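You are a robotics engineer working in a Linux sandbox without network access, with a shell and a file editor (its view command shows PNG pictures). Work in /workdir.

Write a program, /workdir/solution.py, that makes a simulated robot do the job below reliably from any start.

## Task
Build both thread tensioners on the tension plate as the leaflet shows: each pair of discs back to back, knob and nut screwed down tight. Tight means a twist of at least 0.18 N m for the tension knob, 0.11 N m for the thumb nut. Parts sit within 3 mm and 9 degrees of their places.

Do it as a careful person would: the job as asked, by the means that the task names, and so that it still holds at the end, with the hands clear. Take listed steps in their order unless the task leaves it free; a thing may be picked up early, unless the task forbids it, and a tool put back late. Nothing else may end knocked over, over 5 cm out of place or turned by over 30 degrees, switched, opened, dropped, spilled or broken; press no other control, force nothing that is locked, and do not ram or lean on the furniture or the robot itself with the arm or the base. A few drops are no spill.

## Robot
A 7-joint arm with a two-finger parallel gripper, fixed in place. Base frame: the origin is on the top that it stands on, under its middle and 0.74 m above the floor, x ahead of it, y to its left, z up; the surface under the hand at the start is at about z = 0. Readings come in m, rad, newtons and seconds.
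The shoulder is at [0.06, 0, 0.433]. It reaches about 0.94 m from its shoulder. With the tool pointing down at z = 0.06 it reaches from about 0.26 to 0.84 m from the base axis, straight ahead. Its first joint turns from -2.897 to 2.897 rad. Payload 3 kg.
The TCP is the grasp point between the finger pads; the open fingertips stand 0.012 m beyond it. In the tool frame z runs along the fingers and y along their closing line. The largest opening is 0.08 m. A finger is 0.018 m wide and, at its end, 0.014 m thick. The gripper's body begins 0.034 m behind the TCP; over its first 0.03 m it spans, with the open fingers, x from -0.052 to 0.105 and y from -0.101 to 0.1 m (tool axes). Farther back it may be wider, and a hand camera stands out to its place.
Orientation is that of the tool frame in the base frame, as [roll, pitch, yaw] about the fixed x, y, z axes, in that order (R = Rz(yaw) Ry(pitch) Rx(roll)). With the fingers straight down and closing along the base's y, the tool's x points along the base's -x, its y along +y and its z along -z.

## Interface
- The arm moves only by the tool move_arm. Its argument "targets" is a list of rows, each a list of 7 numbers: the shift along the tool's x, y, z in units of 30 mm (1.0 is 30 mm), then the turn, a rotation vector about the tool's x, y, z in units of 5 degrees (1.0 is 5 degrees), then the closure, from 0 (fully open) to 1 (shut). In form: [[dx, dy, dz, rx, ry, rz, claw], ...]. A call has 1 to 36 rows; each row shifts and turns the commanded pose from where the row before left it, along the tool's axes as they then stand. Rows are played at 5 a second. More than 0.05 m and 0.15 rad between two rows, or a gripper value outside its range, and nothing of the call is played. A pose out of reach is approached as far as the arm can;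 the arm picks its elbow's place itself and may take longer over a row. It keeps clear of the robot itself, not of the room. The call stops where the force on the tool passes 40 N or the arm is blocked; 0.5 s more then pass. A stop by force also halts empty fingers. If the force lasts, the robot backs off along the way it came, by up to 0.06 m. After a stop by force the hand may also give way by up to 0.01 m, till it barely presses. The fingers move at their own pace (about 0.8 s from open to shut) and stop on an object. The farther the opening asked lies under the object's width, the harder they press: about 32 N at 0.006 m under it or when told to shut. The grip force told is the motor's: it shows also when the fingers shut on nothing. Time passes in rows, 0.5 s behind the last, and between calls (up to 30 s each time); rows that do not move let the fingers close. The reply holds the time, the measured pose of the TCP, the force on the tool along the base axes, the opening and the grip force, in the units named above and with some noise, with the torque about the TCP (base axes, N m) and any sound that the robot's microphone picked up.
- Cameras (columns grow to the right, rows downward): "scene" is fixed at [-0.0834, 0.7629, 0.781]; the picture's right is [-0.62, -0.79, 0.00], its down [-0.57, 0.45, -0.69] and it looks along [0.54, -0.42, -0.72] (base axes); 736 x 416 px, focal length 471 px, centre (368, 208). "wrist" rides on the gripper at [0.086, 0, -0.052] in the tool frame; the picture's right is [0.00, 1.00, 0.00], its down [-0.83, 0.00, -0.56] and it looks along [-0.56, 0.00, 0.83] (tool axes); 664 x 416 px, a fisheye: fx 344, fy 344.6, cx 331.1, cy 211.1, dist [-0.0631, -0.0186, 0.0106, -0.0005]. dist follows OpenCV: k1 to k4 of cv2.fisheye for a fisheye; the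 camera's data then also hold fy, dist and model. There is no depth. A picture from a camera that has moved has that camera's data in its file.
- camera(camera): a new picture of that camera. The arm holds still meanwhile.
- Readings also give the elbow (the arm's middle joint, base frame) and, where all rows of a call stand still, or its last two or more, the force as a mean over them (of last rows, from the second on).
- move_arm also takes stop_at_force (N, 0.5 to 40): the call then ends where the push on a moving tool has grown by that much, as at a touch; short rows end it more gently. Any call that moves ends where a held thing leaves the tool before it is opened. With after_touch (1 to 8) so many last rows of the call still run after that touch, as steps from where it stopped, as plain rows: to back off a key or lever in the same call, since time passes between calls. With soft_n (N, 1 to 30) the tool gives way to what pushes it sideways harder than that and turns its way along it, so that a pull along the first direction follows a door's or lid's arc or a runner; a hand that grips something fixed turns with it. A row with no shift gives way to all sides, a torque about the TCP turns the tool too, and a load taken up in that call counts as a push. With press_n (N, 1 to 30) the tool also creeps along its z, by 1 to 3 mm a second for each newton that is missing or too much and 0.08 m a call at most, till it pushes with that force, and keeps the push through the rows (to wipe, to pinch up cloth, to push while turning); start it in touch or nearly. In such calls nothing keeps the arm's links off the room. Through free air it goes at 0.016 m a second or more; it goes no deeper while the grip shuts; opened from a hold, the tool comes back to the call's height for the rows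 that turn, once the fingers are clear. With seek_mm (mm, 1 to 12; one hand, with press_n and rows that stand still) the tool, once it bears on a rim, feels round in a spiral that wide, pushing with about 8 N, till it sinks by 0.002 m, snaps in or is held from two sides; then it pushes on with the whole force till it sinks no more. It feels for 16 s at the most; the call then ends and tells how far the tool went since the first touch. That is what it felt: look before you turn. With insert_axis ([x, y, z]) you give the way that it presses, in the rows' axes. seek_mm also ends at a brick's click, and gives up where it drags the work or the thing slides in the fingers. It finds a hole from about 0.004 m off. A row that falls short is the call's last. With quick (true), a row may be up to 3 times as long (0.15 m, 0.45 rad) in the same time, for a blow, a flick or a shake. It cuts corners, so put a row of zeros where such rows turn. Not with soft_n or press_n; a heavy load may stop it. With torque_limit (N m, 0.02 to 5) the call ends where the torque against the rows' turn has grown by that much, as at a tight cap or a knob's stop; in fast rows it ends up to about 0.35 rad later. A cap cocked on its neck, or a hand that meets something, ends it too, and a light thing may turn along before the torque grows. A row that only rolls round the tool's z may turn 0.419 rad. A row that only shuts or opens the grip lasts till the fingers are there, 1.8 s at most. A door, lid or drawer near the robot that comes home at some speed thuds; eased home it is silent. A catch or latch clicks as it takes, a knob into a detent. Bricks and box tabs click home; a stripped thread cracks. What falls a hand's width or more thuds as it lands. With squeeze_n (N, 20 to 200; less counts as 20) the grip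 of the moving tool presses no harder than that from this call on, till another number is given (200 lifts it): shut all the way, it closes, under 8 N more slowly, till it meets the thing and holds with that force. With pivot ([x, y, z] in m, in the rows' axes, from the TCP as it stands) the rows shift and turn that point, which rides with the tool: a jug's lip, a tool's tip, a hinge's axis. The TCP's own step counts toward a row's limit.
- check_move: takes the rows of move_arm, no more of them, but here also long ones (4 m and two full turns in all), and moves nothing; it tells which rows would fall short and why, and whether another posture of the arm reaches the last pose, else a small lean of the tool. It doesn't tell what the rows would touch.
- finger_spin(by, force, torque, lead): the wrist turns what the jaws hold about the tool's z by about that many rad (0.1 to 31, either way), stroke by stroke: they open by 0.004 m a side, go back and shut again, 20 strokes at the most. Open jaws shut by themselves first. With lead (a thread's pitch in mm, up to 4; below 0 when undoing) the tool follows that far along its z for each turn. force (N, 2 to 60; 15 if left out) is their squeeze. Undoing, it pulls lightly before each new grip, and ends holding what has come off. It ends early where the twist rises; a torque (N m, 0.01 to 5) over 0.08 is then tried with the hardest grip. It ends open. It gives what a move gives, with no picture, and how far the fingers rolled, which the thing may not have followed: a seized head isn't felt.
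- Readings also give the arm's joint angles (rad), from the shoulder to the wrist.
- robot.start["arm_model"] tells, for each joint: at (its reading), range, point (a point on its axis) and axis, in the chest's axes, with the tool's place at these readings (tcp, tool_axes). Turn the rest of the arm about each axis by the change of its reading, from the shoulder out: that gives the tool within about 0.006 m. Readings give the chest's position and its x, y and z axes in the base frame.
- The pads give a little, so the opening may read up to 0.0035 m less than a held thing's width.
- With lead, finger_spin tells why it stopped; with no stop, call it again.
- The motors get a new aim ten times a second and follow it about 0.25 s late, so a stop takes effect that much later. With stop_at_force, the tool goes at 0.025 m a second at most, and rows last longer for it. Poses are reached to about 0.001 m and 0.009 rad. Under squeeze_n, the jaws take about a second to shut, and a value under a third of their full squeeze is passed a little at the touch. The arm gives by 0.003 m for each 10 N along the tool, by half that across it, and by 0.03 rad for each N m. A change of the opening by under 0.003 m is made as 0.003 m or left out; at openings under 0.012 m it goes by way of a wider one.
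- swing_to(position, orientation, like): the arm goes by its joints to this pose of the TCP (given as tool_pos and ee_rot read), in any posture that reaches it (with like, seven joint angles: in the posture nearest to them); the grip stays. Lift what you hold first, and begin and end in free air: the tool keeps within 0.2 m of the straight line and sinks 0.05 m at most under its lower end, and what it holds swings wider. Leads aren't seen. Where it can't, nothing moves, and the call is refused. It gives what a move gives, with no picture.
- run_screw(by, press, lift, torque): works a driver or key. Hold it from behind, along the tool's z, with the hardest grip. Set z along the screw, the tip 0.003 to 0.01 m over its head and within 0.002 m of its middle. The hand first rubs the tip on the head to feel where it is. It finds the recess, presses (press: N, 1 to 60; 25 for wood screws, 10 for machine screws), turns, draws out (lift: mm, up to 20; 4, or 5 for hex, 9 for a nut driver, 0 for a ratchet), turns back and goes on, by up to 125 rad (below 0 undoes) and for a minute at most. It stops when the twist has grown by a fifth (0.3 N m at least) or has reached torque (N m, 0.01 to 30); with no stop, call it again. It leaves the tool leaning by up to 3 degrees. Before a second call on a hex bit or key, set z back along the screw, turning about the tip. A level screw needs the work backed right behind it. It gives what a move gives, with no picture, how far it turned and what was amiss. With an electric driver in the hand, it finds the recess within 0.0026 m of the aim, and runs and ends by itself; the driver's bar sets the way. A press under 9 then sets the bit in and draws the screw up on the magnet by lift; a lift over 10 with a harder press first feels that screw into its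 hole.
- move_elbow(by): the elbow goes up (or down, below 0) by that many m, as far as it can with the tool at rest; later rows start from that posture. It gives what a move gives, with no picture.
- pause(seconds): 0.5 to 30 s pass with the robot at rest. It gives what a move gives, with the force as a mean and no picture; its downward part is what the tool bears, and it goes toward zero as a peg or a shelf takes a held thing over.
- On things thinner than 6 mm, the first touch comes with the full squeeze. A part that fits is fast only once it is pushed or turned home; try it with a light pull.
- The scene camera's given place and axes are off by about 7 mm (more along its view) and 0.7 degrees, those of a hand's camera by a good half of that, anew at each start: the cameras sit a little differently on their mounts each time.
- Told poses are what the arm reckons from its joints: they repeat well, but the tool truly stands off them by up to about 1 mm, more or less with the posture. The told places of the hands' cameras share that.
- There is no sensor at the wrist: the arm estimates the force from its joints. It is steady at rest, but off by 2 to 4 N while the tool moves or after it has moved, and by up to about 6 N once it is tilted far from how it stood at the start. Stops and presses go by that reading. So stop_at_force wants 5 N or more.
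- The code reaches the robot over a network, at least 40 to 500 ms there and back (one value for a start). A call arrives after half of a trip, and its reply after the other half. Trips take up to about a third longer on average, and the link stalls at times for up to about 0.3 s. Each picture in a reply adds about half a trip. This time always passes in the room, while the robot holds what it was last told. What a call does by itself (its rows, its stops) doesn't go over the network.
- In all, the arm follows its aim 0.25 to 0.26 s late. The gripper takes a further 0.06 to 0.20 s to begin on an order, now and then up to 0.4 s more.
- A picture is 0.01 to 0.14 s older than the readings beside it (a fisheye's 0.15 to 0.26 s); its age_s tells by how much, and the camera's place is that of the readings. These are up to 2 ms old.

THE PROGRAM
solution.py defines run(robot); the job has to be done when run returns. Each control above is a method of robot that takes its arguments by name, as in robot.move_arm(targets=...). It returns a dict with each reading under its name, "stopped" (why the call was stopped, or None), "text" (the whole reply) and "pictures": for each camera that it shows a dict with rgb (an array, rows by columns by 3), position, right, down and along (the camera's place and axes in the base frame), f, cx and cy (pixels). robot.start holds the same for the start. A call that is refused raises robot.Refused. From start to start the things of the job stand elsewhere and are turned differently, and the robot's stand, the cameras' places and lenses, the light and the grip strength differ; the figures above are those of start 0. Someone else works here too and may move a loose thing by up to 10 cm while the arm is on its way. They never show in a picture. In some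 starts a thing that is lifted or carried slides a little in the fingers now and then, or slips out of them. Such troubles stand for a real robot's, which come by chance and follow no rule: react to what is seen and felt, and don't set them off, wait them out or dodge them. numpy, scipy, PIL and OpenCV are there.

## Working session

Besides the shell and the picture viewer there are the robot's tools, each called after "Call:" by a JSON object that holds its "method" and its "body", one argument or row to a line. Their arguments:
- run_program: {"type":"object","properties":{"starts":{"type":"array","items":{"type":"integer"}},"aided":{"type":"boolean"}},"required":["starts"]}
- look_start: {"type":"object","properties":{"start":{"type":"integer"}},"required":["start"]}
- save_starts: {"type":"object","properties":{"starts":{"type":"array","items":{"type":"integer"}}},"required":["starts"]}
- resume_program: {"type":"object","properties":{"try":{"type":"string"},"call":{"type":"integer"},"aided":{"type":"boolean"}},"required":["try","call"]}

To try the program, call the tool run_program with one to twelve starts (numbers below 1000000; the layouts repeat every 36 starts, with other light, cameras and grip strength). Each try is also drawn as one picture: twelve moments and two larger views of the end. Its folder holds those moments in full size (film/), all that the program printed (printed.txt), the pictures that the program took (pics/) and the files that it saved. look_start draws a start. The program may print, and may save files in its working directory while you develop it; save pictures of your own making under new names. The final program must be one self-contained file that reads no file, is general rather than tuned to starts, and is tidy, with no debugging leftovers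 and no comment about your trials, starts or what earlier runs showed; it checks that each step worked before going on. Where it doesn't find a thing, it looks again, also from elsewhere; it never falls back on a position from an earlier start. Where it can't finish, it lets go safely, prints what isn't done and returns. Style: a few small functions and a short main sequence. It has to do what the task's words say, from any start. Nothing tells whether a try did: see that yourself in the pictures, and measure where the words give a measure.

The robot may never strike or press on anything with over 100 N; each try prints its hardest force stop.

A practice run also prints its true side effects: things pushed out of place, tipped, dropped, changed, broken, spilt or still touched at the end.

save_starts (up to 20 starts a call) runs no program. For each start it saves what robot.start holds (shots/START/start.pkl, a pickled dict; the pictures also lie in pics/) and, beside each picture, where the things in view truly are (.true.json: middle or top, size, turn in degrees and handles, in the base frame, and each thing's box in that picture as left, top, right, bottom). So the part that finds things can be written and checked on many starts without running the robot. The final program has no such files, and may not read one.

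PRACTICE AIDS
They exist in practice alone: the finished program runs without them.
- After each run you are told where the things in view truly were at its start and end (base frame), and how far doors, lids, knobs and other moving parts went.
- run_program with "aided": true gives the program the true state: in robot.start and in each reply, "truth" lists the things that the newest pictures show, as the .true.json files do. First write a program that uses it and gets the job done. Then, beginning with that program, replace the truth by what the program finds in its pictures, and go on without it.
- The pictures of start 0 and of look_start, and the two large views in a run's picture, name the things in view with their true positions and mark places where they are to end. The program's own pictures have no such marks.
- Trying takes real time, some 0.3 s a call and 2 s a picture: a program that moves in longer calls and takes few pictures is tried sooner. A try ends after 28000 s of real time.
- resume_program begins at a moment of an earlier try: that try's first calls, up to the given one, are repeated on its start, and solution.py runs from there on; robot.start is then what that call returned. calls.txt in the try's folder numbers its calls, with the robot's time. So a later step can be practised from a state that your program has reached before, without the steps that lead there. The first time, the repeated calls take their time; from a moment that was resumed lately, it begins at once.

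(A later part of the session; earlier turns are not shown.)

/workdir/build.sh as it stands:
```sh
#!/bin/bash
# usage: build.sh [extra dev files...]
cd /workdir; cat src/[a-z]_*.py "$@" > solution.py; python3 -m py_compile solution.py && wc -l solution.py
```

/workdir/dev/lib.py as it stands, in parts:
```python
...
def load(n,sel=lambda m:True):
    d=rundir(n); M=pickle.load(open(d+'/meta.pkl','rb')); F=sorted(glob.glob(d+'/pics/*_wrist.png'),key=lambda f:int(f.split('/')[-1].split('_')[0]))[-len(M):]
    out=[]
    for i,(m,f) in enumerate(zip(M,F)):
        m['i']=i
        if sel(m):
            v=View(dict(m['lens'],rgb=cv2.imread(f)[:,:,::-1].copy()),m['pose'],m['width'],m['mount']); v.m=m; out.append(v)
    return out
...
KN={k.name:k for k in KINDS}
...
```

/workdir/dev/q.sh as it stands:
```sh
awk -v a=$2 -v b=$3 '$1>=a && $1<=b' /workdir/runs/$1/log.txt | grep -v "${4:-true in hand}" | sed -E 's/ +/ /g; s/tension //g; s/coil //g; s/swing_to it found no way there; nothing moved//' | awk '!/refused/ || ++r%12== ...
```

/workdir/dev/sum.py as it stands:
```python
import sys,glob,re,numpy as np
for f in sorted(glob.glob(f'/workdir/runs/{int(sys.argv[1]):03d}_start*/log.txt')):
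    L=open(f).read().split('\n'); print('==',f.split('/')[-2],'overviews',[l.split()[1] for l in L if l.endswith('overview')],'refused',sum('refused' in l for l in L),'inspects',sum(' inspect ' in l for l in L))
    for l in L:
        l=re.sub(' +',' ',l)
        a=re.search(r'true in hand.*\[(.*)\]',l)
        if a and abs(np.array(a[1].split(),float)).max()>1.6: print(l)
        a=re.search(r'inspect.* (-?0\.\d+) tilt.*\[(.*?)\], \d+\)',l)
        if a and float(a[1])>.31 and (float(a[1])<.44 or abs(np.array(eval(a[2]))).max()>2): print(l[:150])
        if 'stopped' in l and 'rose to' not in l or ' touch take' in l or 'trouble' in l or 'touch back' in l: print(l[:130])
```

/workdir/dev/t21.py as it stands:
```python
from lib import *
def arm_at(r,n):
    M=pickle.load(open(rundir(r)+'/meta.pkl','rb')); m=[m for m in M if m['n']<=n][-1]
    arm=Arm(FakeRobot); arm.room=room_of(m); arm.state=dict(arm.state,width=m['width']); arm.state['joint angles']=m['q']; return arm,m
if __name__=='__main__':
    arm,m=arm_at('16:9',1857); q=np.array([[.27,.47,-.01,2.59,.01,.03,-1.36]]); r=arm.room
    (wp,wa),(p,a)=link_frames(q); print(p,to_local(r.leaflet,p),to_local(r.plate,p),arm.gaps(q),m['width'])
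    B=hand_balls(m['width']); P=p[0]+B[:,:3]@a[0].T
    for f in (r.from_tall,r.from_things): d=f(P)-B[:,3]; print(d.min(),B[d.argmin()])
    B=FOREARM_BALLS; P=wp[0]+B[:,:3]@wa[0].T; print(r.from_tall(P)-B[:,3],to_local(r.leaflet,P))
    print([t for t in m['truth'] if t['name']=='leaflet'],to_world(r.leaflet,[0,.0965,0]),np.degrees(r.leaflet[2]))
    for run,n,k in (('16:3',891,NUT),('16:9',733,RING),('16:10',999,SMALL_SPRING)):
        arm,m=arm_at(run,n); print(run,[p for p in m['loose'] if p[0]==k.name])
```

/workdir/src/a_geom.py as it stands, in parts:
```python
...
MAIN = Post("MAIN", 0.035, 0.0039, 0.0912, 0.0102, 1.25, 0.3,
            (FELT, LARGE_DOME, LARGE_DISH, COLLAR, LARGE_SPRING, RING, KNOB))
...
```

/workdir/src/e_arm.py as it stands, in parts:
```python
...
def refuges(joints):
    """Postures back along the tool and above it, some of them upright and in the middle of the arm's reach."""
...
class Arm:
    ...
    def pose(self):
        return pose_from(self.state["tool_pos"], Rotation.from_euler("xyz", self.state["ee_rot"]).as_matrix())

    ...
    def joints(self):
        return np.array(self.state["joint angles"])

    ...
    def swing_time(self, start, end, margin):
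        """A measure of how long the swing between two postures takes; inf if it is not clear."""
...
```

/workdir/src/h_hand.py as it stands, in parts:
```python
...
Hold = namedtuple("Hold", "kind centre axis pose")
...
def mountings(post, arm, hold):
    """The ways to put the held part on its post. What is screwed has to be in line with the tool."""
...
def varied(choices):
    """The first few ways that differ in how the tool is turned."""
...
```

Call:
{"method": "run_program", "body": {
  "starts": [6,7,11,12,14,15,20,24],
  "aided": true
}}

```text
start 6: the program ran to its end; ended at 1290 s after 804 calls; force stops 0; side effects: none; picture: runs/021_start6/film.png
truly, at the start (base frame, m): large tension disc middle [0.278, -0.089, 0.017], turned -139.0 degrees; large tension disc middle [0.38, 0.264, 0.021], turned -144.0 degrees; pressure collar middle [0.18, -0.082, 0.023], turned -139.0 degrees; large coil spring middle [0.573, 0.373, 0.008], turned 111.0 degrees; scale ring middle [0.288, -0.214, 0.006], turned 142.0 degrees; small tension disc middle [0.477, 0.249, 0.017], turned -144.0 degrees; small tension disc middle [0.232, -0.036, 0.021], turned -139.0 degrees; small coil spring middle [0.541, 0.33, 0.02], turned 160.0 degrees; tension knob middle [0.177, 0.121, 0.011], turned 128.0 degrees; thumb nut middle [0.657, 0.352, 0.009], turned 38.0 degrees; peg board middle [0.457, 0.277, 0.012], turned -144.0 degrees; leaflet middle [0.569, -0.048, 0.133], turned -140.0 degrees
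truly, at the end (base frame, m): large tension disc middle [0.371, 0.039, 0.044], turned -35.0 degrees; large tension disc middle [0.372, 0.039, 0.05], turned 171.0 degrees; pressure collar middle [0.371, 0.039, 0.054], turned -125.0 degrees; scale ring middle [0.372, 0.039, 0.08], turned 127.0 degrees; small tension disc middle [0.428, 0.095, 0.039], turned -99.0 degrees; small tension disc middle [0.428, 0.096, 0.045], turned 0.0 degrees; small coil spring middle [0.428, 0.095, 0.056], turned 129.0 degrees; tension knob middle [0.371, 0.039, 0.097], turned 34.0 degrees; thumb nut middle [0.428, 0.096, 0.077], turned 45.0 degrees; leaflet middle [0.569, -0.048, 0.133], turned -140.0 degrees; peg board middle [0.457, 0.277, 0.012], turned -144.0 degrees; peg board middle [0.204, -0.108, 0.012], turned -139.0 degrees
 170    302 ASIDE tension knob
Setback with the lower large disc: the hand cannot get there
 274    462 ASIDE lower large disc
Setback with the upper small disc: the hand cannot get there
 564    996 ASIDE upper small disc
Both tensioners are built and tight.
cpu 154 wall 1491 sim 1289.7 calls 667 pics 93

start 7: the program ran to its end; ended at 864 s after 467 calls; force stops 0; side effects: none; picture: runs/021_start7/film.png
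truly, at the start (base frame, m): felt washer middle [0.21, 0.4, 0.021], turned 169.0 degrees; large tension disc middle [0.345, 0.372, 0.017], turned 169.0 degrees; large tension disc middle [0.692, 0.315, 0.021], turned 158.0 degrees; pressure collar middle [0.292, 0.455, 0.023], turned 169.0 degrees; large coil spring middle [0.594, 0.437, 0.008], turned -99.0 degrees; scale ring middle [0.351, 0.33, 0.011], turned 167.0 degrees; small tension disc middle [0.73, 0.224, 0.017], turned 158.0 degrees; small tension disc middle [0.359, 0.441, 0.021], turned 169.0 degrees; small coil spring middle [0.685, 0.391, 0.012], turned -125.0 degrees; tension knob middle [0.515, 0.444, 0.011], turned 28.0 degrees; thumb nut middle [0.666, 0.519, 0.009], turned -56.0 degrees; leaflet middle [0.571, 0.019, 0.133], turned -176.0 degrees; peg board middle [0.743, 0.256, 0.012], turned 158.0 degrees; peg board middle [0.285, 0.42, 0.012], turned 169.0 degrees
truly, at the end (base frame, m): large tension disc middle [0.49, 0.315, 0.044], turned 139.0 degrees; large tension disc middle [0.49, 0.315, 0.05], turned 143.0 degrees; pressure collar middle [0.49, 0.315, 0.054], turned 125.0 degrees; scale ring middle [0.49, 0.315, 0.08], turned 116.0 degrees; small tension disc middle [0.57, 0.315, 0.039], turned -157.0 degrees; small tension disc middle [0.57, 0.315, 0.045], turned 169.0 degrees; small coil spring middle [0.569, 0.315, 0.056], turned -171.0 degrees; tension knob middle [0.49, 0.315, 0.097], turned 21.0 degrees; thumb nut middle [0.57, 0.315, 0.077], turned 15.0 degrees; peg board middle [0.743, 0.256, 0.012], turned 158.0 degrees; leaflet middle [0.571, 0.019, 0.133], turned -176.0 degrees; peg board middle [0.285, 0.42, 0.012], turned 169.0 degrees
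 139    232 ASIDE thumb nut
 361    589 POKE lower small disc [-0.12  0.1  -0.85] 0.025
 368    595 POKE lower small disc [1.79 0.46 0.05] 0.025
Both tensioners are built and tight.
cpu 84 wall 1025 sim 864.0 calls 467 pics 78

start 11: the program ran to its end; ended at 819 s after 445 calls; force stops 0; side effects: none; picture: runs/021_start11/film.png
truly, at the start (base frame, m): felt washer middle [0.291, -0.046, 0.021], turned -167.0 degrees; large tension disc middle [0.426, -0.015, 0.017], turned -167.0 degrees; large tension disc middle [0.621, 0.43, 0.021], turned -148.0 degrees; pressure collar middle [0.343, 0.038, 0.023], turned -167.0 degrees; large coil spring middle [0.593, 0.323, 0.008], turned -140.0 degrees; scale ring middle [0.252, -0.094, 0.006], turned -33.0 degrees; small tension disc middle [0.716, 0.407, 0.017], turned -148.0 degrees; small tension disc middle [0.41, 0.053, 0.021], turned -167.0 degrees; small coil spring middle [0.759, 0.206, 0.012], turned -17.0 degrees; tension knob middle [0.436, 0.143, 0.011], turned -165.0 degrees; thumb nut middle [0.62, 0.124, 0.009], turned -29.0 degrees; peg board middle [0.351, 0.004, 0.012], turned -167.0 degrees; leaflet middle [0.725, -0.042, 0.133], turned -144.0 degrees
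truly, at the end (base frame, m): large tension disc middle [0.548, 0.145, 0.05], turned -178.0 degrees; scale ring middle [0.548, 0.145, 0.08], turned 13.0 degrees; small tension disc middle [0.605, 0.202, 0.039], turned -103.0 degrees; small tension disc middle [0.605, 0.201, 0.045], turned -135.0 degrees; small coil spring middle [0.605, 0.202, 0.056], turned 13.0 degrees; tension knob middle [0.548, 0.145, 0.097], turned 175.0 degrees; thumb nut middle [0.605, 0.202, 0.077], turned -153.0 degrees; leaflet middle [0.725, -0.042, 0.133], turned -144.0 degrees; peg board middle [0.698, 0.437, 0.012], turned -148.0 degrees; peg board middle [0.351, 0.003, 0.012], turned -167.0 degrees
Both tensioners are built and tight.
cpu 79 wall 985 sim 819.2 calls 445 pics 73

start 12: the program ran to its end; ended at 790 s after 424 calls; force stops 0; side effects: none; picture: runs/021_start12/film.png
truly, at the start (base frame, m): felt washer middle [0.009, -0.28, 0.021], turned 180.0 degrees; large tension disc middle [0.147, -0.28, 0.017], turned 180.0 degrees; large tension disc middle [0.524, -0.266, 0.021], turned 177.0 degrees; pressure collar middle [0.078, -0.21, 0.023], turned 180.0 degrees; large coil spring middle [0.626, -0.364, 0.016], turned 46.0 degrees; scale ring middle [0.14, -0.386, 0.006], turned -36.0 degrees; small tension disc middle [0.589, -0.34, 0.017], turned 177.0 degrees; small tension disc middle [0.147, -0.21, 0.021], turned 180.0 degrees; tension knob middle [0.346, -0.35, 0.011], turned 9.0 degrees; thumb nut middle [0.535, -0.441, 0.009], turned -28.0 degrees; leaflet middle [0.268, -0.56, 0.133], turned 171.0 degrees; peg board middle [0.078, -0.245, 0.012], turned 180.0 degrees
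truly, at the end (base frame, m): large tension disc middle [0.29, -0.286, 0.044], turned -150.0 degrees; large tension disc middle [0.29, -0.285, 0.05], turned 147.0 degrees; pressure collar middle [0.29, -0.285, 0.054], turned -15.0 degrees; scale ring middle [0.29, -0.285, 0.08], turned 9.0 degrees; small tension disc middle [0.37, -0.285, 0.039], turned -123.0 degrees; small tension disc middle [0.369, -0.285, 0.045], turned 164.0 degrees; small coil spring middle [0.37, -0.285, 0.056], turned 48.0 degrees; tension knob middle [0.29, -0.285, 0.097], turned 3.0 degrees; thumb nut middle [0.37, -0.285, 0.077], turned -180.0 degrees; peg board middle [0.591, -0.305, 0.012], turned 177.0 degrees; leaflet middle [0.268, -0.56, 0.133], turned 171.0 degrees; peg board middle [0.078, -0.245, 0.012], turned 180.0 degrees
Both tensioners are built and tight.
cpu 81 wall 958 sim 789.6 calls 424 pics 71

start 14: the program ran to its end; ended at 844 s after 443 calls; force stops 0; side effects: none; picture: runs/021_start14/film.png
truly, at the start (base frame, m): felt washer middle [0.091, 0.406, 0.021], turned 165.0 degrees; large tension disc middle [0.224, 0.37, 0.017], turned 165.0 degrees; large tension disc middle [0.647, 0.352, 0.021], turned 172.0 degrees; pressure collar middle [0.176, 0.456, 0.023], turned 165.0 degrees; large coil spring middle [0.571, 0.2, 0.008], turned -163.0 degrees; scale ring middle [0.39, 0.213, 0.006], turned -89.0 degrees; small tension disc middle [0.705, 0.273, 0.017], turned 172.0 degrees; small tension disc middle [0.243, 0.438, 0.021], turned 165.0 degrees; small coil spring middle [0.415, 0.384, 0.012], turned -150.0 degrees; tension knob middle [0.252, 0.216, 0.011], turned 130.0 degrees; thumb nut middle [0.466, 0.195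, 0.009], turned 46.0 degrees; peg board middle [0.167, 0.422, 0.012], turned 165.0 degrees
truly, at the end (base frame, m): large tension disc middle [0.39, 0.315, 0.044], turned 165.0 degrees; large tension disc middle [0.389, 0.315, 0.05], turned -174.0 degrees; pressure collar middle [0.39, 0.316, 0.054], turned 165.0 degrees; scale ring middle [0.39, 0.315, 0.08], turned -74.0 degrees; small tension disc middle [0.47, 0.315, 0.039], turned -148.0 degrees; small tension disc middle [0.47, 0.315, 0.045], turned 165.0 degrees; small coil spring middle [0.47, 0.315, 0.056], turned -135.0 degrees; tension knob middle [0.39, 0.315, 0.097], turned 109.0 degrees; thumb nut middle [0.47, 0.315, 0.077], turned 101.0 degrees; leaflet middle [0.46, 0.023, 0.133], turned -173.0 degrees; peg board middle [0.71, 0.308, 0.012], turned 172.0 degrees; peg board middle [0.167, 0.422, 0.012], turned 165.0 degrees
 348    568 POKE lower small disc [ 0.05 -0.54  1.47] 0.0242
 355    574 POKE lower small disc [ 1.25 -0.47  1.97] 0.0242
Both tensioners are built and tight.
cpu 74 wall 989 sim 844.3 calls 443 pics 76

start 15: the program ran to its end; ended at 1006 s after 465 calls; force stops 0; side effects: none; picture: runs/021_start15/film.png
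truly, at the start (base frame, m): felt washer middle [0.265, -0.1, 0.021], turned -135.0 degrees; large tension disc middle [0.363, -0.003, 0.017], turned -135.0 degrees; large tension disc middle [0.565, 0.283, 0.021], turned -132.0 degrees; pressure collar middle [0.265, -0.002, 0.023], turned -135.0 degrees; large coil spring middle [0.548, 0.472, 0.008], turned -149.0 degrees; scale ring middle [0.199, 0.096, 0.006], turned -117.0 degrees; small tension disc middle [0.663, 0.288, 0.017], turned -132.0 degrees; small tension disc middle [0.314, 0.047, 0.021], turned -135.0 degrees; small coil spring middle [0.508, 0.094, 0.012], turned -115.0 degrees; tension knob middle [0.212, -0.2, 0.011], turned -32.0 degrees; thumb nut middle [0.772, 0.443, 0.009], turned -151.0 degrees; leaflet middle [0.61, -0.031, 0.133], turned -127.0 degrees; peg board middle [0.289, -0.027, 0.012], turned -135.0 degrees
truly, at the end (base frame, m): large tension disc middle [0.407, 0.145, 0.044], turned -120.0 degrees; large tension disc middle [0.407, 0.145, 0.05], turned -162.0 degrees; pressure collar middle [0.407, 0.145, 0.054], turned -118.0 degrees; scale ring middle [0.407, 0.145, 0.08], turned 32.0 degrees; small tension disc middle [0.463, 0.201, 0.039], turned -86.0 degrees; small tension disc middle [0.463, 0.201, 0.045], turned -165.0 degrees; small coil spring middle [0.464, 0.202, 0.056], turned -114.0 degrees; tension knob middle [0.407, 0.145, 0.097], turned 69.0 degrees; thumb nut middle [0.463, 0.202, 0.077], turned 79.0 degrees; peg board middle [0.637, 0.312, 0.012], turned -132.0 degrees; leaflet middle [0.61, -0.031, 0.133], turned -127.0 degrees; peg board middle [0.289, -0.027, 0.012], turned -135.0 degrees
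 147    289 ASIDE thumb nut
Both tensioners are built and tight.
cpu 103 wall 1106 sim 1006.4 calls 465 pics 77

start 20: the program ran to its end; ended at 921 s after 521 calls; force stops 1, the hardest at 40 N; side effects: none; picture: runs/021_start20/film.png
truly, at the start (base frame, m): felt washer middle [0.259, -0.178, 0.021], turned -154.0 degrees; large tension disc middle [0.384, -0.118, 0.017], turned -154.0 degrees; large tension disc middle [0.602, 0.248, 0.021], turned -135.0 degrees; pressure collar middle [0.291, -0.085, 0.023], turned -154.0 degrees; large coil spring middle [0.605, 0.15, 0.008], turned -146.0 degrees; scale ring middle [0.192, -0.129, 0.011], turned -2.0 degrees; small tension disc middle [0.7, 0.248, 0.017], turned -135.0 degrees; small tension disc middle [0.353, -0.055, 0.021], turned -154.0 degrees; small coil spring middle [0.533, 0.283, 0.012], turned -61.0 degrees; tension knob middle [0.434, 0.224, 0.011], turned 122.0 degrees; thumb nut middle [0.83, 0.268, 0.009], turned -73.0 degrees; peg board middle [0.306, -0.116, 0.012], turned -154.0 degrees; leaflet middle [0.723, -0.059, 0.133], turned -146.0 degrees
truly, at the end (base frame, m): large tension disc middle [0.477, 0.075, 0.044], turned -109.0 degrees; large tension disc middle [0.476, 0.074, 0.05], turned -150.0 degrees; pressure collar middle [0.477, 0.074, 0.054], turned -109.0 degrees; scale ring middle [0.477, 0.075, 0.08], turned -12.0 degrees; small tension disc middle [0.534, 0.13, 0.039], turned -75.0 degrees; small tension disc middle [0.533, 0.131, 0.045], turned -109.0 degrees; small coil spring middle [0.534, 0.131, 0.056], turned -61.0 degrees; tension knob middle [0.477, 0.074, 0.097], turned 25.0 degrees; thumb nut middle [0.534, 0.131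, 0.077], turned 166.0 degrees; leaflet middle [0.723, -0.059, 0.133], turned -146.0 degrees; peg board middle [0.675, 0.272, 0.012], turned -135.0 degrees; peg board middle [0.306, -0.116, 0.012], turned -154.0 degrees
 192    317 ASIDE thumb nut
Both tensioners are built and tight.
cpu 117 wall 1077 sim 921.3 calls 521 pics 92

start 24: the program ran to its end; ended at 898 s after 438 calls; force stops 0; side effects: none; picture: runs/021_start24/film.png
truly, at the start (base frame, m): felt washer middle [0.24, -0.214, 0.021], turned -150.0 degrees; large tension disc middle [0.36, -0.145, 0.017], turned -150.0 degrees; large tension disc middle [0.532, 0.222, 0.021], turned -140.0 degrees; pressure collar middle [0.265, -0.119, 0.023], turned -150.0 degrees; large coil spring middle [0.678, 0.342, 0.007], turned -52.0 degrees; scale ring middle [0.314, 0.082, 0.006], turned -43.0 degrees; small tension disc middle [0.63, 0.213, 0.017], turned -140.0 degrees; small tension disc middle [0.324, -0.084, 0.021], turned -150.0 degrees; small coil spring middle [0.371, 0.227, 0.012], turned -179.0 degrees; tension knob middle [0.531, 0.075, 0.011], turned 47.0 degrees; thumb nut middle [0.558, 0.461, 0.009], turned 22.0 degrees
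truly, at the end (base frame, m): large tension disc middle [0.406, 0.075, 0.044], turned -75.0 degrees; large tension disc middle [0.406, 0.074, 0.05], turned -140.0 degrees; pressure collar middle [0.406, 0.074, 0.054], turned -179.0 degrees; scale ring middle [0.407, 0.074, 0.08], turned -44.0 degrees; small tension disc middle [0.463, 0.131, 0.039], turned -117.0 degrees; small tension disc middle [0.464, 0.131, 0.045], turned -105.0 degrees; small coil spring middle [0.463, 0.131, 0.056], turned -179.0 degrees; tension knob middle [0.407, 0.074, 0.097], turned 41.0 degrees; thumb nut middle [0.463, 0.131, 0.077], turned -10.0 degrees; peg board middle [0.607, 0.24, 0.012], turned -140.0 degrees; leaflet middle [0.708, 0.005, 0.133], turned -130.0 degrees; peg board middle [0.282, -0.149, 0.012], turned -150.0 degrees
Both tensioners are built and tight.
cpu 84 wall 1037 sim 897.6 calls 438 pics 76
```

```bash
cd /workdir; python3 dev/sum.py 21; grep -h "spin" runs/021_start*/log.txt | grep -v stopped | awk '{printf "%s %s | ", $4,$5} END{print ""}'
```

```text
== 021_start11 overviews ['32'] refused 0 inspects 11
 432 675 true in hand thumb nut [ 1.85 -0.36 3.81] 3 pic 71
== 021_start12 overviews ['35'] refused 0 inspects 11
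== 021_start14 overviews ['32'] refused 0 inspects 12
 309 440 true in hand tension knob [0.47 0.22 3.75] 0 pic 61
== 021_start15 overviews ['36'] refused 0 inspects 12
 451 843 true in hand thumb nut [-0.72 -0.31 2.3 ] 0 pic 75
== 021_start20 overviews ['30'] refused 0 inspects 17
 166 277 inspect [0.866, 0.13, 0.012] large spring 0.33 tilt 90 [45, 46, 47, 48] ('thumb nut', [29.0, -167.8, -2.0], 0)
 395 565 true in hand tension knob [-1.75 0.2 -0.74] 2 pic 76
 400 570 true in hand tension knob [-1.77 0.16 -0.75] 2 pic 77
 407 578 stopped finger_spin the force on the tool passed its limit at 40 N (the readings are from after the stop); the commanded 
== 021_start24 overviews ['36'] refused 0 inspects 11
== 021_start6 overviews ['32'] refused 137 inspects 15
 200 351 true in hand felt washer [-1.68 -0.06 -0.16] 0 pic 47
 274 462 trouble the hand cannot get there
 564 996 trouble the hand cannot get there
 585 1041 inspect [0.235, -0.034, 0.018] upper small disc 0.42 tilt 50 [79, 80, 81, 82] ('small tension disc', [0.6, -1.1, -1.2], 60)
 597 1066 true in hand small tension disc [-0.83 1.57 -1.74] 61 pic 84
 629 1110 true in hand small coil spring [-1.87 -0.1 -0.7 ] 0 pic 88
== 021_start7 overviews ['32'] refused 0 inspects 15
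0.1 19.23 | 0.0932 19.9 | 0.0911 13.47 | 0.11 17.8 | 0.11 1.12 | 0.0896 18.33 | 0.0856 14.87 | 0.11 18.33 | 0.11 0.82 | 0.0892 16.93 | 0.0876 15.71 | 0.0871 4.12 | 0.11 16.93 | 0.11 1.94 | 0.0928 18.33 | 0.0909 15.71 | 0.0906 2.37 | 0.11 0.0 | 0.11 18.68 | 0.11 1.47 | 0.0901 18.5 | 0.0876 15.12 | 0.1 18.94 | 0.0898 18.15 | 0.0867 15.71 | 0.0862 3.21 | 0.11 15.88 | 0.11 3.21 | 0.0879 21.12 | 0.0858 15.22 | 0.11 17.98 | 0.11 1.12 | 0.0898 17.45 | 0.0878 18.85 | 0.0876 0.66 | 
```

```bash
cd /workdir && for a in "11 415 445" "14 295 318" "15 436 465" "20 385 415"; do set -- $a; echo == $1; sh dev/q.sh 021_start$1 $2 $3 XXX; done
```

```text
== 11
 418 659 again [-0.04 0.05 0.04] 0.63 0.64 69
 425 669 hold [-0.26 -0. 6.19] [ 0. 0. -1.] 0.0233 34.0 [0.62 0.12 0.02 2.09 0. 0. ]
 427 670 true in hand thumb nut [ 0.14 -0.19 -0.19] 1 pic 70
 432 675 true in hand thumb nut [ 1.85 -0.36 3.81] 3 pic 71
 438 682 poke thumb nut [0.93 0.01 3.25] 0.0229
 439 745 spin 0.0932 19.9
 440 813 stopped finger_spin the twist at the wrist rose to the torque asked for
 440 813 spin 0.0911 13.47
== 14
 296 424 again [-0.04 -0.08 -0.04] 0.59 0.58 59
 302 433 hold [-0.1 -0. 5.55] [-0. -0. -1.] 0.0288 39.7 [ 0.25 0.22 0.02 0.78 -0. -0. ]
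 304 435 true in hand knob [0.25 0.43 0.45] 0 pic 60
 309 440 true in hand knob [0.47 0.22 3.75] 0 pic 61
 315 446 poke knob [-0.37 -0.05 2.71] 0.0281
 316 510 spin 0.11 18.33
 317 532 stopped finger_spin the twist at the wrist rose to the torque asked for
 317 532 spin 0.11 0.82
== 15
 436 821 advance thumb nut True
 436 821 plan mount [289.89 381.35 12.79] [0. 0. 1.]
 441 828 again [ 0.14 -0.17 0.21] 0.43 0.46 73
 445 836 hold [0.1 0. 6.5] [-0. 0. -1.] 0.0234 36.5 [ 0.29 0.38 0.02 0.78 -0. 0. ]
 447 838 true in hand thumb nut [-0.35 0.42 -0.2 ] 0 pic 74
 451 843 true in hand thumb nut [-0.72 -0.31 2.3 ] 0 pic 75
 457 850 poke thumb nut [-0.46 -0.01 2.1 ] 0.023
 458 914 spin 0.0928 18.33
 459 975 spin 0.0909 15.71
 460 1000 stopped finger_spin the twist at the wrist rose to the torque asked for
 460 1000 spin 0.0906 2.37
== 20
 393 564 hold [0.55 0. 5.54] [ 0. 0. -1.] 0.0292 21.5 [0.43 0.22 0.02 0.78 0. 0. ]
 395 565 true in hand knob [-1.75 0.2 -0.74] 2 pic 76
 400 570 true in hand knob [-1.77 0.16 -0.75] 2 pic 77
 406 576 poke knob [ 0.96 -0.78 -0.61] 0.0292
 407 578 stopped finger_spin the force on the tool passed its limit at 40 N (the readings are from after the stop); the commanded pose is now the meas
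 407 578 spin 0.11 0.0
 408 644 spin 0.11 18.68
 409 666 stopped finger_spin the twist at the wrist rose to the torque asked for
 409 666 spin 0.11 1.47
 413 670 advance lower small disc True
 413 670 plan mount [699.71 247. 15.55] [0. 0. 1.]
```

```bash
cd /workdir && awk '$1>=160 && $1<=330' runs/021_start6/log.txt | sed -E 's/ +/ /g; s/swing_to it found no way there; nothing moved//' | awk '!/refused/ || ++r%3==1' | cut -c1-130
```

```text
 168 301 hold [-0.53 0. 6.21] [ 0.69 -0. -0.72] 0.029 36.9 [ 0.18 0.12 0.02 0.52 0.77 -0.01]
 170 302 true in hand tension knob [ 1.08 -0.14 0.55] 1 pic 43
 170 302 ASIDE tension knob
 182 320 inspect [0.326, 0.347, 0.01] tension knob 0.56 tilt 0 [44, 45] ('tension knob', [0.2, 1.1, -0.0], 0)
 182 320 advance thumb nut False
 182 320 plan mount [657.37 352.41 12.8 ] [0. 0. 1.]
 182 320 advance felt washer True
 182 320 plan mount [ 175.21 -181.11 20.46] [0. 0. 1.]
 189 337 again [ 0.22 0.45 -0.11] 0.75 0.81 46
 198 350 hold [-0.03 0. 6.75] [-0.17 0. -0.99] 0.0198 37.2 [ 0.18 -0.18 0.03 2.88 -0.17 0. ]
 200 351 true in hand felt washer [-1.68 -0.06 -0.16] 0 pic 47
 200 351 refused  [-2.17 -0.41 1.38 2.85 0.87 0.54 1.81]
 203 360 refused  [-0.9 -0.69 0.49 2.81 0.39 0.95 -0.61]
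 210 375 true in hand felt washer [-1.56 -0.02 0.52] 0 pic 48
 216 381 poke felt washer [-0.16 -0.22 -7.13] 0.0198
 217 384 poke felt washer [ 0.14 -0.22 -32.33] 0.0198
 219 386 advance lower large disc True
 219 386 plan mount [279.26 -89.41 15.51] [0. 0. 1.]
 226 400 again [0.58 0.49 0.19] 0.75 0.78 49
 235 412 hold [-0.4 -0. 7.1] [-0. 0. -1.] 0.0341 36.9 [ 0.28 -0.09 0.02 0.52 -0. 0. ]
 237 413 true in hand large tension disc [0.91 0.72 1.3 ] 179 pic 50
 239 420 refused  [ 0.12 -0.62 -0. 2.91 0. 0.85 -3.02]
 241 422 refused  [-0.12 -0.54 -0.29 2.84 -0.2 0.83 -0.76]
 244 426 refused  [ 0.12 -0.62 -0. 2.91 0. 0.85 -3.02]
 246 429 refused  [ 1.37 -0.31 -1.54 2.76 2.45 -0.5 -3.21]
 250 433 refused  [ 0.24 0.21 -0.06 2.87 0.21 0.07 -3.43]
 252 435 refused  [ 0.12 -0.13 0. 2.92 0. 0.36 -3.28]
 254 436 refused  [ 0.12 -0.62 0. 2.91 -0. 0.85 -3.28]
 256 438 refused  [ 0.24 0.21 -0.06 2.87 0.21 0.07 -3.43]
 258 441 refused  [ 0.1 0.03 0.03 2.77 -0. 0.34 -2.76]
 260 442 refused  [ 0.12 -0.52 0. 2.84 0. 0.82 -2.76]
 262 444 refused  [ 0.12 -0.13 0. 2.92 0. 0.36 -2.76]
 264 446 refused  [ 0.12 -0.62 -0. 2.91 0. 0.85 -2.76]
 266 447 refused  [ 1.38 -0.31 -1.55 2.75 2.45 -0.5 -3.21]
 268 450 refused  [ 0.12 -0.52 0. 2.84 0. 0.82 -2.5 ]
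 270 453 refused  [ 0.07 0.03 0.05 2.77 -0. 0.34 -2.23]
 270 453 refused  [ 0.12 -0.62 -0. 2.91 0. 0.85 -2.23]
 272 457 refused  [ 0.15 0.03 -0.03 2.77 0. 0.34 -3.54]
 272 457 refused  [ 1.38 -0.31 -1.55 2.75 2.45 -0.5 -3.21]
 274 462 refused  [ 0.12 -0.52 0. 2.84 0. 0.82 -1.97]
 274 462 trouble the hand cannot get there
 274 462 ASIDE lower large disc
 276 472 advance lower large disc True
 288 497 refused  [-1.65 0.29 1.09 2.91 -0.88 0.54 0.31]
 299 523 inspect [0.282, -0.09, 0.018] lower large disc 0.61 tilt 33 [51, 52, 53, 54] ('large tension disc', [0.7, -0.7, -0.5], 14
 299 523 plan mount [279.91 -90.34 19.26] [ 0.5 -0.21 0.84]
 306 543 again [0.08 0.07 0.45] 0.56 0.61 55
 315 556 hold [-0.37 0. 6.81] [-0.59 -0. -0.81] 0.0345 37.2 [ 0.28 -0.09 0.03 -0.4 -0.05 -0. ]
 317 557 true in hand large tension disc [ 1.56 1.18 -0.51] 147 pic 56
 322 567 true in hand large tension disc [-0.34 -0.02 -0.01] 179 pic 57
 328 574 poke lower large disc [-0.1 0.34 -7.09] 0.0345
 329 576 poke lower large disc [ -0.37 0.17 -42.19] 0.0345
```

```bash
cd /workdir && export OMP_NUM_THREADS=1 && awk '$1>=237 && $1<=274' runs/021_start6/log.txt | sed -E 's/ +/ /g; s/swing_to it found no way there; nothing moved//; s/refused//' | cut -c1-70 | head -24; sed -n '237,256p' runs/021_start6/calls.txt | tr '\n' ';'; python3 - <<'E'
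import sys; sys.path.insert(0,'/workdir/dev')
from t21 import *
arm,m=arm_at('21:6',237); print(m['q'],m['pose']); h=Hold(KN[m['hold'][0]],*m['hold'][1:],None); arm.hold=h
for w in varied(mountings(MAIN,arm,h)): print(w.pose.round(2),w.joints.round(2),arm.swing_time(arm.joints,w.joints,.01))
print(np.round(refuges(arm.joints),2))
E
```

```text
 237 413 true in hand large tension disc [0.91 0.72 1.3 ] 179 pic 50
 238 418   [ 0.12 -0.52 0. 2.84 0. 0.82 -3.02]
 239 420   [ 0.12 -0.62 -0. 2.91 0. 0.85 -3.02]
 239 420   [ 1.37 -0.31 -1.54 2.76 2.45 -0.49 -3.21]
 241 422   [ 0.12 0.03 0.01 2.77 -0. 0.34 -3.02]
 241 422   [-0.12 -0.54 -0.29 2.84 -0.2 0.83 -0.76]
 242 422   [ 0.12 -0.13 0. 2.92 0. 0.36 -3.02]
 243 425   [ 0.12 -0.52 0. 2.84 0. 0.82 -3.02]
 244 426   [ 0.12 -0.62 -0. 2.91 0. 0.85 -3.02]
 244 426   [ 1.37 -0.31 -1.54 2.76 2.45 -0.49 -3.21]
 246 429   [ 0. -0.53 -0.15 2.84 -0.1 0.83 -1.89]
 246 429   [ 1.37 -0.31 -1.54 2.76 2.45 -0.5 -3.21]
 248 432   [ 0.19 0.21 -0. 2.93 0.21 0. -3.43]
 248 432   [ 1.38 -0.31 -1.56 2.76 2.45 -0.49 -3.21]
 250 433   [ 0.24 0.21 -0.06 2.87 0.21 0.07 -3.43]
 250 433   [ 0.13 0.03 -0.01 2.77 0. 0.34 -3.28]
 250 433   [ 1.37 -0.31 -1.54 2.76 2.45 -0.5 -3.21]
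 252 435   [ 0.12 -0.13 0. 2.92 0. 0.36 -3.28]
 252 435   [ 0.12 -0.52 0. 2.84 0. 0.82 -3.28]
 252 435   [ 1.38 -0.31 -1.56 2.76 2.45 -0.49 -3.21]
 254 436   [ 0.12 -0.62 0. 2.91 -0. 0.85 -3.28]
 254 436   [ 0.19 0.21 -0. 2.93 0.21 0. -3.43]
 254 436   [ 1.37 -0.31 -1.54 2.76 2.45 -0.5 -3.21]
 256 438   [ 0.24 0.21 -0.06 2.87 0.21 0.07 -3.43]
237 413.6 s camera;238 418.4 s swing_to;239 419.5 s swing_to;240 420.1 s check_move;241 421.9 s move_arm;242 422.5 s check_move;243 425.3 s swing_to;244 426.4 s swing_to;245 426.9 s check_move;246 428.8 s move_arm;247 430.9 s check_move;248 431.8 s move_arm;249 432.3 s check_move;250 433.2 s move_arm;251 433.9 s check_move;252 434.8 s move_arm;253 435.5 s check_move;254 436.4 s move_arm;255 437.2 s check_move;256 438.1 s move_arm;[0.323, 0.586, -0.325, 2.714, 2.206, 0.225, -2.693] [ 0.2798 -0.0884  0.0599  0.5256 -0.002   0.0036]
[ 0.37  0.04  0.06  3.14 -0.    0.  ] [ 0.06  0.21  0.    2.93 -0.21  0.   -2.87] inf
[ 0.37  0.04  0.06  3.4  -0.    0.  ] [ 0.19  0.21 -0.    2.93  0.21  0.   -3.43] inf
[ 0.37  0.04  0.06  2.88 -0.    0.  ] [ 0.06  0.21  0.01  2.93 -0.21  0.   -2.61] inf
[ 0.37  0.04  0.06  2.62 -0.    0.  ] [ 0.06  0.21  0.01  2.93 -0.21  0.   -2.35] inf
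[ 0.37  0.04  0.06  2.36 -0.    0.  ] [ 0.05  0.21  0.01  2.93 -0.21  0.   -2.08] inf
[ 0.37  0.04  0.06  3.67 -0.    0.  ] [-0.03  0.21  0.03  2.92 -0.48  0.02 -3.19] inf
[ 0.37  0.04  0.06  3.93 -0.    0.  ] [-0.03  0.21  0.03  2.92 -0.48  0.02 -3.45] inf
[ 0.37  0.04  0.06  2.1  -0.    0.  ] [ 0.05  0.21  0.01  2.93 -0.21  0.   -1.82] inf
[[-0.74  0.29  0.65  2.82  2.06 -0.19 -2.71]
 [ 0.33  0.29 -0.43  2.83  1.21  0.13 -1.81]
 [-0.73  0.29  0.64  2.81  2.06 -0.19 -2.71]
 [ 0.82  0.44 -0.91  2.75  1.26  0.36 -1.81]
 [ 1.37 -0.31 -1.54  2.76  2.45 -0.49 -3.21]
 [ 0.1  -0.15 -0.54  2.91 -0.22  0.37 -0.76]
 [-0.12 -0.54 -0.29  2.84 -0.2   0.83 -0.76]]
```

```bash
cd /workdir && export OMP_NUM_THREADS=1 && python3 - <<'E'
import pickle
s=pickle.load(open('/workdir/shots/6/start.pkl','rb')); print([j['range'] for j in s['arm_model']['joints']] if 'joints' in s['arm_model'] else s['arm_model'])
E
python3 dev/inject.py 21:6,21:12,21:7,21:14 160,120,130,130 'rng=np.random.default_rng(which); JOINTS_HIGH[3]=3.05; out=[]
if which%2: arm.jaws(0.02)
while len(out)<330:
    r,a,z=rng.uniform(.15,.40),rng.uniform(-1,1),rng.uniform(.07,.36)
    Q=postures(np.array([[.06+r*np.cos(a),r*np.sin(a),z,rng.uniform(-np.pi,np.pi),rng.choice([0,0,0,0,.3,.65,-.3]),0]]))[0]; Q=Q[~np.isnan(Q[:,0])]
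    if not len(Q): continue
    q=Q[rng.integers(len(Q))] if rng.random()<.3 else Q[np.argmin(abs(Q-arm.joints).sum(1)+2*abs(Q[:,4]))]
    if not np.isfinite(arm.swing_time(arm.joints,q,.03)) or arm.gaps(q[None])[0]<.04: continue
    q0=arm.joints; (p,),(ax,)=link_frames(q[None])[1]
    try: arm.state=robot.swing_to(position=p.tolist(),like=q.tolist(),orientation=Rotation.from_matrix(ax).as_euler("xyz").tolist()); ok=1
    except robot.Refused: ok=0
    out.append(np.r_[ok,q0,q,arm.joints])
    if arm.state["stopped"]: print(arm.state["stopped"]); break
np.save("sw.npy",out); print(np.mean(out,0)[0])'
```

```text
{'at': [0.43563, 0.06772, 0.01292, 2.35934, -0.00052, 0.71471, 0.44942], 'range': [[-2.86234, 2.86234], [-1.72788, 1.72788], [-2.86234, 2.86234], [0.10472, 3.03687], [-2.86234, 2.86234], [-0.57596, 3.12414], [-3.64774, 2.07694]], 'point': [[0.06, 0.0, 0.0], [0.06, 0.0, 0.0], [0.0794, 0.009, 0.3153], [0.1536, 0.0447, 0.3097], [0.4364, 0.181, 0.0737], [0.4364, 0.181, 0.0737], [0.5156, 0.2193, -0.0333]], 'axis': [[0.0, 0.0, 1.0], [-0.4219, 0.9066, 0.0], [0.0614, 0.0286, 0.9977], [-0.4336, 0.9011, 0.0009], [0.5902, 0.2848, -0.7554], [-0.4339, 0.9009, 0.0006], [-0.0003, 0.0005, -1.0]], 'slides': [False, False, False, False, False, False, False], 'tcp': [0.5156, 0.2193, -0.1333], 'tool_axes': [[-1.0, 0.0005, 0.0003], [0.0005, 1.0, 0.0005], [-0.0003, 0.0005, -1.0]]}
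1525 solution.py
```

Call:
{"method": "run_program", "body": {
  "starts": [6,12,7,14],
  "aided": true
}}

```text
start 6: the program ran to its end; ended at 1197 s after 331 calls; force stops 0; side effects: none; picture: runs/022_start6/film.png
truly, at the start (base frame, m): large tension disc middle [0.278, -0.089, 0.017], turned -139.0 degrees; large tension disc middle [0.38, 0.264, 0.021], turned -144.0 degrees; pressure collar middle [0.18, -0.082, 0.023], turned -139.0 degrees; large coil spring middle [0.573, 0.373, 0.008], turned 111.0 degrees; scale ring middle [0.288, -0.214, 0.006], turned 142.0 degrees; small tension disc middle [0.477, 0.249, 0.017], turned -144.0 degrees; small tension disc middle [0.232, -0.036, 0.021], turned -139.0 degrees; small coil spring middle [0.541, 0.33, 0.02], turned 160.0 degrees; tension knob middle [0.177, 0.121, 0.011], turned 128.0 degrees; thumb nut middle [0.657, 0.352, 0.009], turned 38.0 degrees; peg board middle [0.457, 0.277, 0.012], turned -144.0 degrees; leaflet middle [0.569, -0.048, 0.133], turned -140.0 degrees
truly, at the end (base frame, m): large tension disc middle [0.38, 0.264, 0.021], turned -144.0 degrees; pressure collar middle [0.18, -0.082, 0.023], turned -139.0 degrees; large coil spring middle [0.573, 0.373, 0.008], turned 111.0 degrees; small tension disc middle [0.477, 0.249, 0.017], turned -144.0 degrees; small tension disc middle [0.232, -0.036, 0.021], turned -139.0 degrees; small coil spring middle [0.541, 0.33, 0.02], turned 160.0 degrees; tension knob middle [0.177, 0.121, 0.011], turned 128.0 degrees; thumb nut middle [0.657, 0.352, 0.009], turned 38.0 degrees; peg board middle [0.457, 0.277, 0.012], turned -144.0 degrees; peg board middle [0.204, -0.108, 0.012], turned -139.0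 degrees; leaflet middle [0.569, -0.048, 0.133], turned -140.0 degrees
0.9606060606060606
cpu 12 wall 1086 sim 1196.9 calls 318 pics 0

start 12: the program ran to its end; ended at 1217 s after 332 calls; force stops 0; side effects: none; picture: runs/022_start12/film.png
truly, at the start (base frame, m): felt washer middle [0.009, -0.28, 0.021], turned 180.0 degrees; large tension disc middle [0.147, -0.28, 0.017], turned 180.0 degrees; large tension disc middle [0.524, -0.266, 0.021], turned 177.0 degrees; pressure collar middle [0.078, -0.21, 0.023], turned 180.0 degrees; large coil spring middle [0.626, -0.364, 0.016], turned 46.0 degrees; scale ring middle [0.14, -0.386, 0.006], turned -36.0 degrees; small tension disc middle [0.589, -0.34, 0.017], turned 177.0 degrees; small tension disc middle [0.147, -0.21, 0.021], turned 180.0 degrees; tension knob middle [0.346, -0.35, 0.011], turned 9.0 degrees; thumb nut middle [0.535, -0.441, 0.009], turned -28.0 degrees; leaflet middle [0.268, -0.56, 0.133], turned 171.0 degrees; peg board middle [0.078, -0.245, 0.012], turned 180.0 degrees
truly, at the end (base frame, m): felt washer middle [0.009, -0.28, 0.021], turned 180.0 degrees; large tension disc middle [0.147, -0.28, 0.017], turned 180.0 degrees; pressure collar middle [0.078, -0.21, 0.023], turned 180.0 degrees; scale ring middle [0.14, -0.386, 0.006], turned -36.0 degrees; small tension disc middle [0.147, -0.21, 0.021], turned 180.0 degrees; tension knob middle [0.346, -0.35, 0.011], turned 9.0 degrees; thumb nut middle [0.535, -0.441, 0.009], turned -28.0 degrees
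0.9696969696969697
cpu 8 wall 1073 sim 1216.9 calls 322 pics 0

start 7: the program ran to its end; ended at 54 s after 14 calls; force stops 0; side effects: none; picture: runs/022_start7/film.png
truly, at the start (base frame, m): felt washer middle [0.21, 0.4, 0.021], turned 169.0 degrees; large tension disc middle [0.345, 0.372, 0.017], turned 169.0 degrees; large tension disc middle [0.692, 0.315, 0.021], turned 158.0 degrees; pressure collar middle [0.292, 0.455, 0.023], turned 169.0 degrees; large coil spring middle [0.594, 0.437, 0.008], turned -99.0 degrees; scale ring middle [0.351, 0.33, 0.011], turned 167.0 degrees; small tension disc middle [0.73, 0.224, 0.017], turned 158.0 degrees; small tension disc middle [0.359, 0.441, 0.021], turned 169.0 degrees; small coil spring middle [0.685, 0.391, 0.012], turned -125.0 degrees; tension knob middle [0.515, 0.444, 0.011], turned 28.0 degrees; thumb nut middle [0.666, 0.519, 0.009], turned -56.0 degrees; leaflet middle [0.571, 0.019, 0.133], turned -176.0 degrees; peg board middle [0.743, 0.256, 0.012], turned 158.0 degrees; peg board middle [0.285, 0.42, 0.012], turned 169.0 degrees
truly, at the end (base frame, m): felt washer middle [0.21, 0.4, 0.021], turned 169.0 degrees; large tension disc middle [0.345, 0.372, 0.017], turned 169.0 degrees; large tension disc middle [0.692, 0.315, 0.021], turned 158.0 degrees; pressure collar middle [0.292, 0.455, 0.023], turned 169.0 degrees; large coil spring middle [0.594, 0.437, 0.008], turned -99.0 degrees; scale ring middle [0.351, 0.33, 0.011], turned 167.0 degrees; small tension disc middle [0.73, 0.224, 0.017], turned 158.0 degrees; small tension disc middle [0.359, 0.441, 0.021], turned 169.0 degrees; small coil spring middle [0.685, 0.391, 0.012], turned -125.0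 degrees; tension knob middle [0.515, 0.444, 0.011], turned 28.0 degrees; thumb nut middle [0.666, 0.519, 0.009], turned -56.0 degrees; peg board middle [0.285, 0.42, 0.012], turned 169.0 degrees; leaflet middle [0.571, 0.019, 0.133], turned -176.0 degrees
the arm was blocked (forearm on something outside); the commanded pose is now the measured one
1.0
cpu 1 wall 38 sim 54.0 calls 14 pics 0

start 14: the program ran to its end; ended at 28 s after 11 calls; force stops 0; side effects: none; picture: runs/022_start14/film.png
truly, at the start (base frame, m): felt washer middle [0.091, 0.406, 0.021], turned 165.0 degrees; large tension disc middle [0.224, 0.37, 0.017], turned 165.0 degrees; large tension disc middle [0.647, 0.352, 0.021], turned 172.0 degrees; pressure collar middle [0.176, 0.456, 0.023], turned 165.0 degrees; large coil spring middle [0.571, 0.2, 0.008], turned -163.0 degrees; scale ring middle [0.39, 0.213, 0.006], turned -89.0 degrees; small tension disc middle [0.705, 0.273, 0.017], turned 172.0 degrees; small tension disc middle [0.243, 0.438, 0.021], turned 165.0 degrees; small coil spring middle [0.415, 0.384, 0.012], turned -150.0 degrees; tension knob middle [0.252, 0.216, 0.011], turned 130.0 degrees; thumb nut middle [0.466, 0.195, 0.009], turned 46.0 degrees; peg board middle [0.167, 0.422, 0.012], turned 165.0 degrees
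truly, at the end (base frame, m): felt washer middle [0.091, 0.406, 0.021], turned 165.0 degrees; large tension disc middle [0.224, 0.37, 0.017], turned 165.0 degrees; large tension disc middle [0.647, 0.352, 0.021], turned 172.0 degrees; pressure collar middle [0.176, 0.456, 0.023], turned 165.0 degrees; large coil spring middle [0.571, 0.2, 0.008], turned -163.0 degrees; scale ring middle [0.39, 0.213, 0.006], turned -89.0 degrees; small tension disc middle [0.705, 0.273, 0.017], turned 172.0 degrees; small tension disc middle [0.243, 0.438, 0.021], turned 165.0 degrees; small coil spring middle [0.415, 0.384, 0.012], turned -150.0 degrees; tension knob middle [0.252, 0.216, 0.011], turned 130.0 degrees; thumb nut middle [0.466, 0.195, 0.009], turned 46.0 degrees; leaflet middle [0.46, 0.023, 0.133], turned -173.0 degrees; peg board middle [0.167, 0.422, 0.012], turned 165.0 degrees
the arm was blocked (forearm on something outside); the commanded pose is now the measured one
1.0
cpu 1 wall 21 sim 28.0 calls 11 pics 0
```

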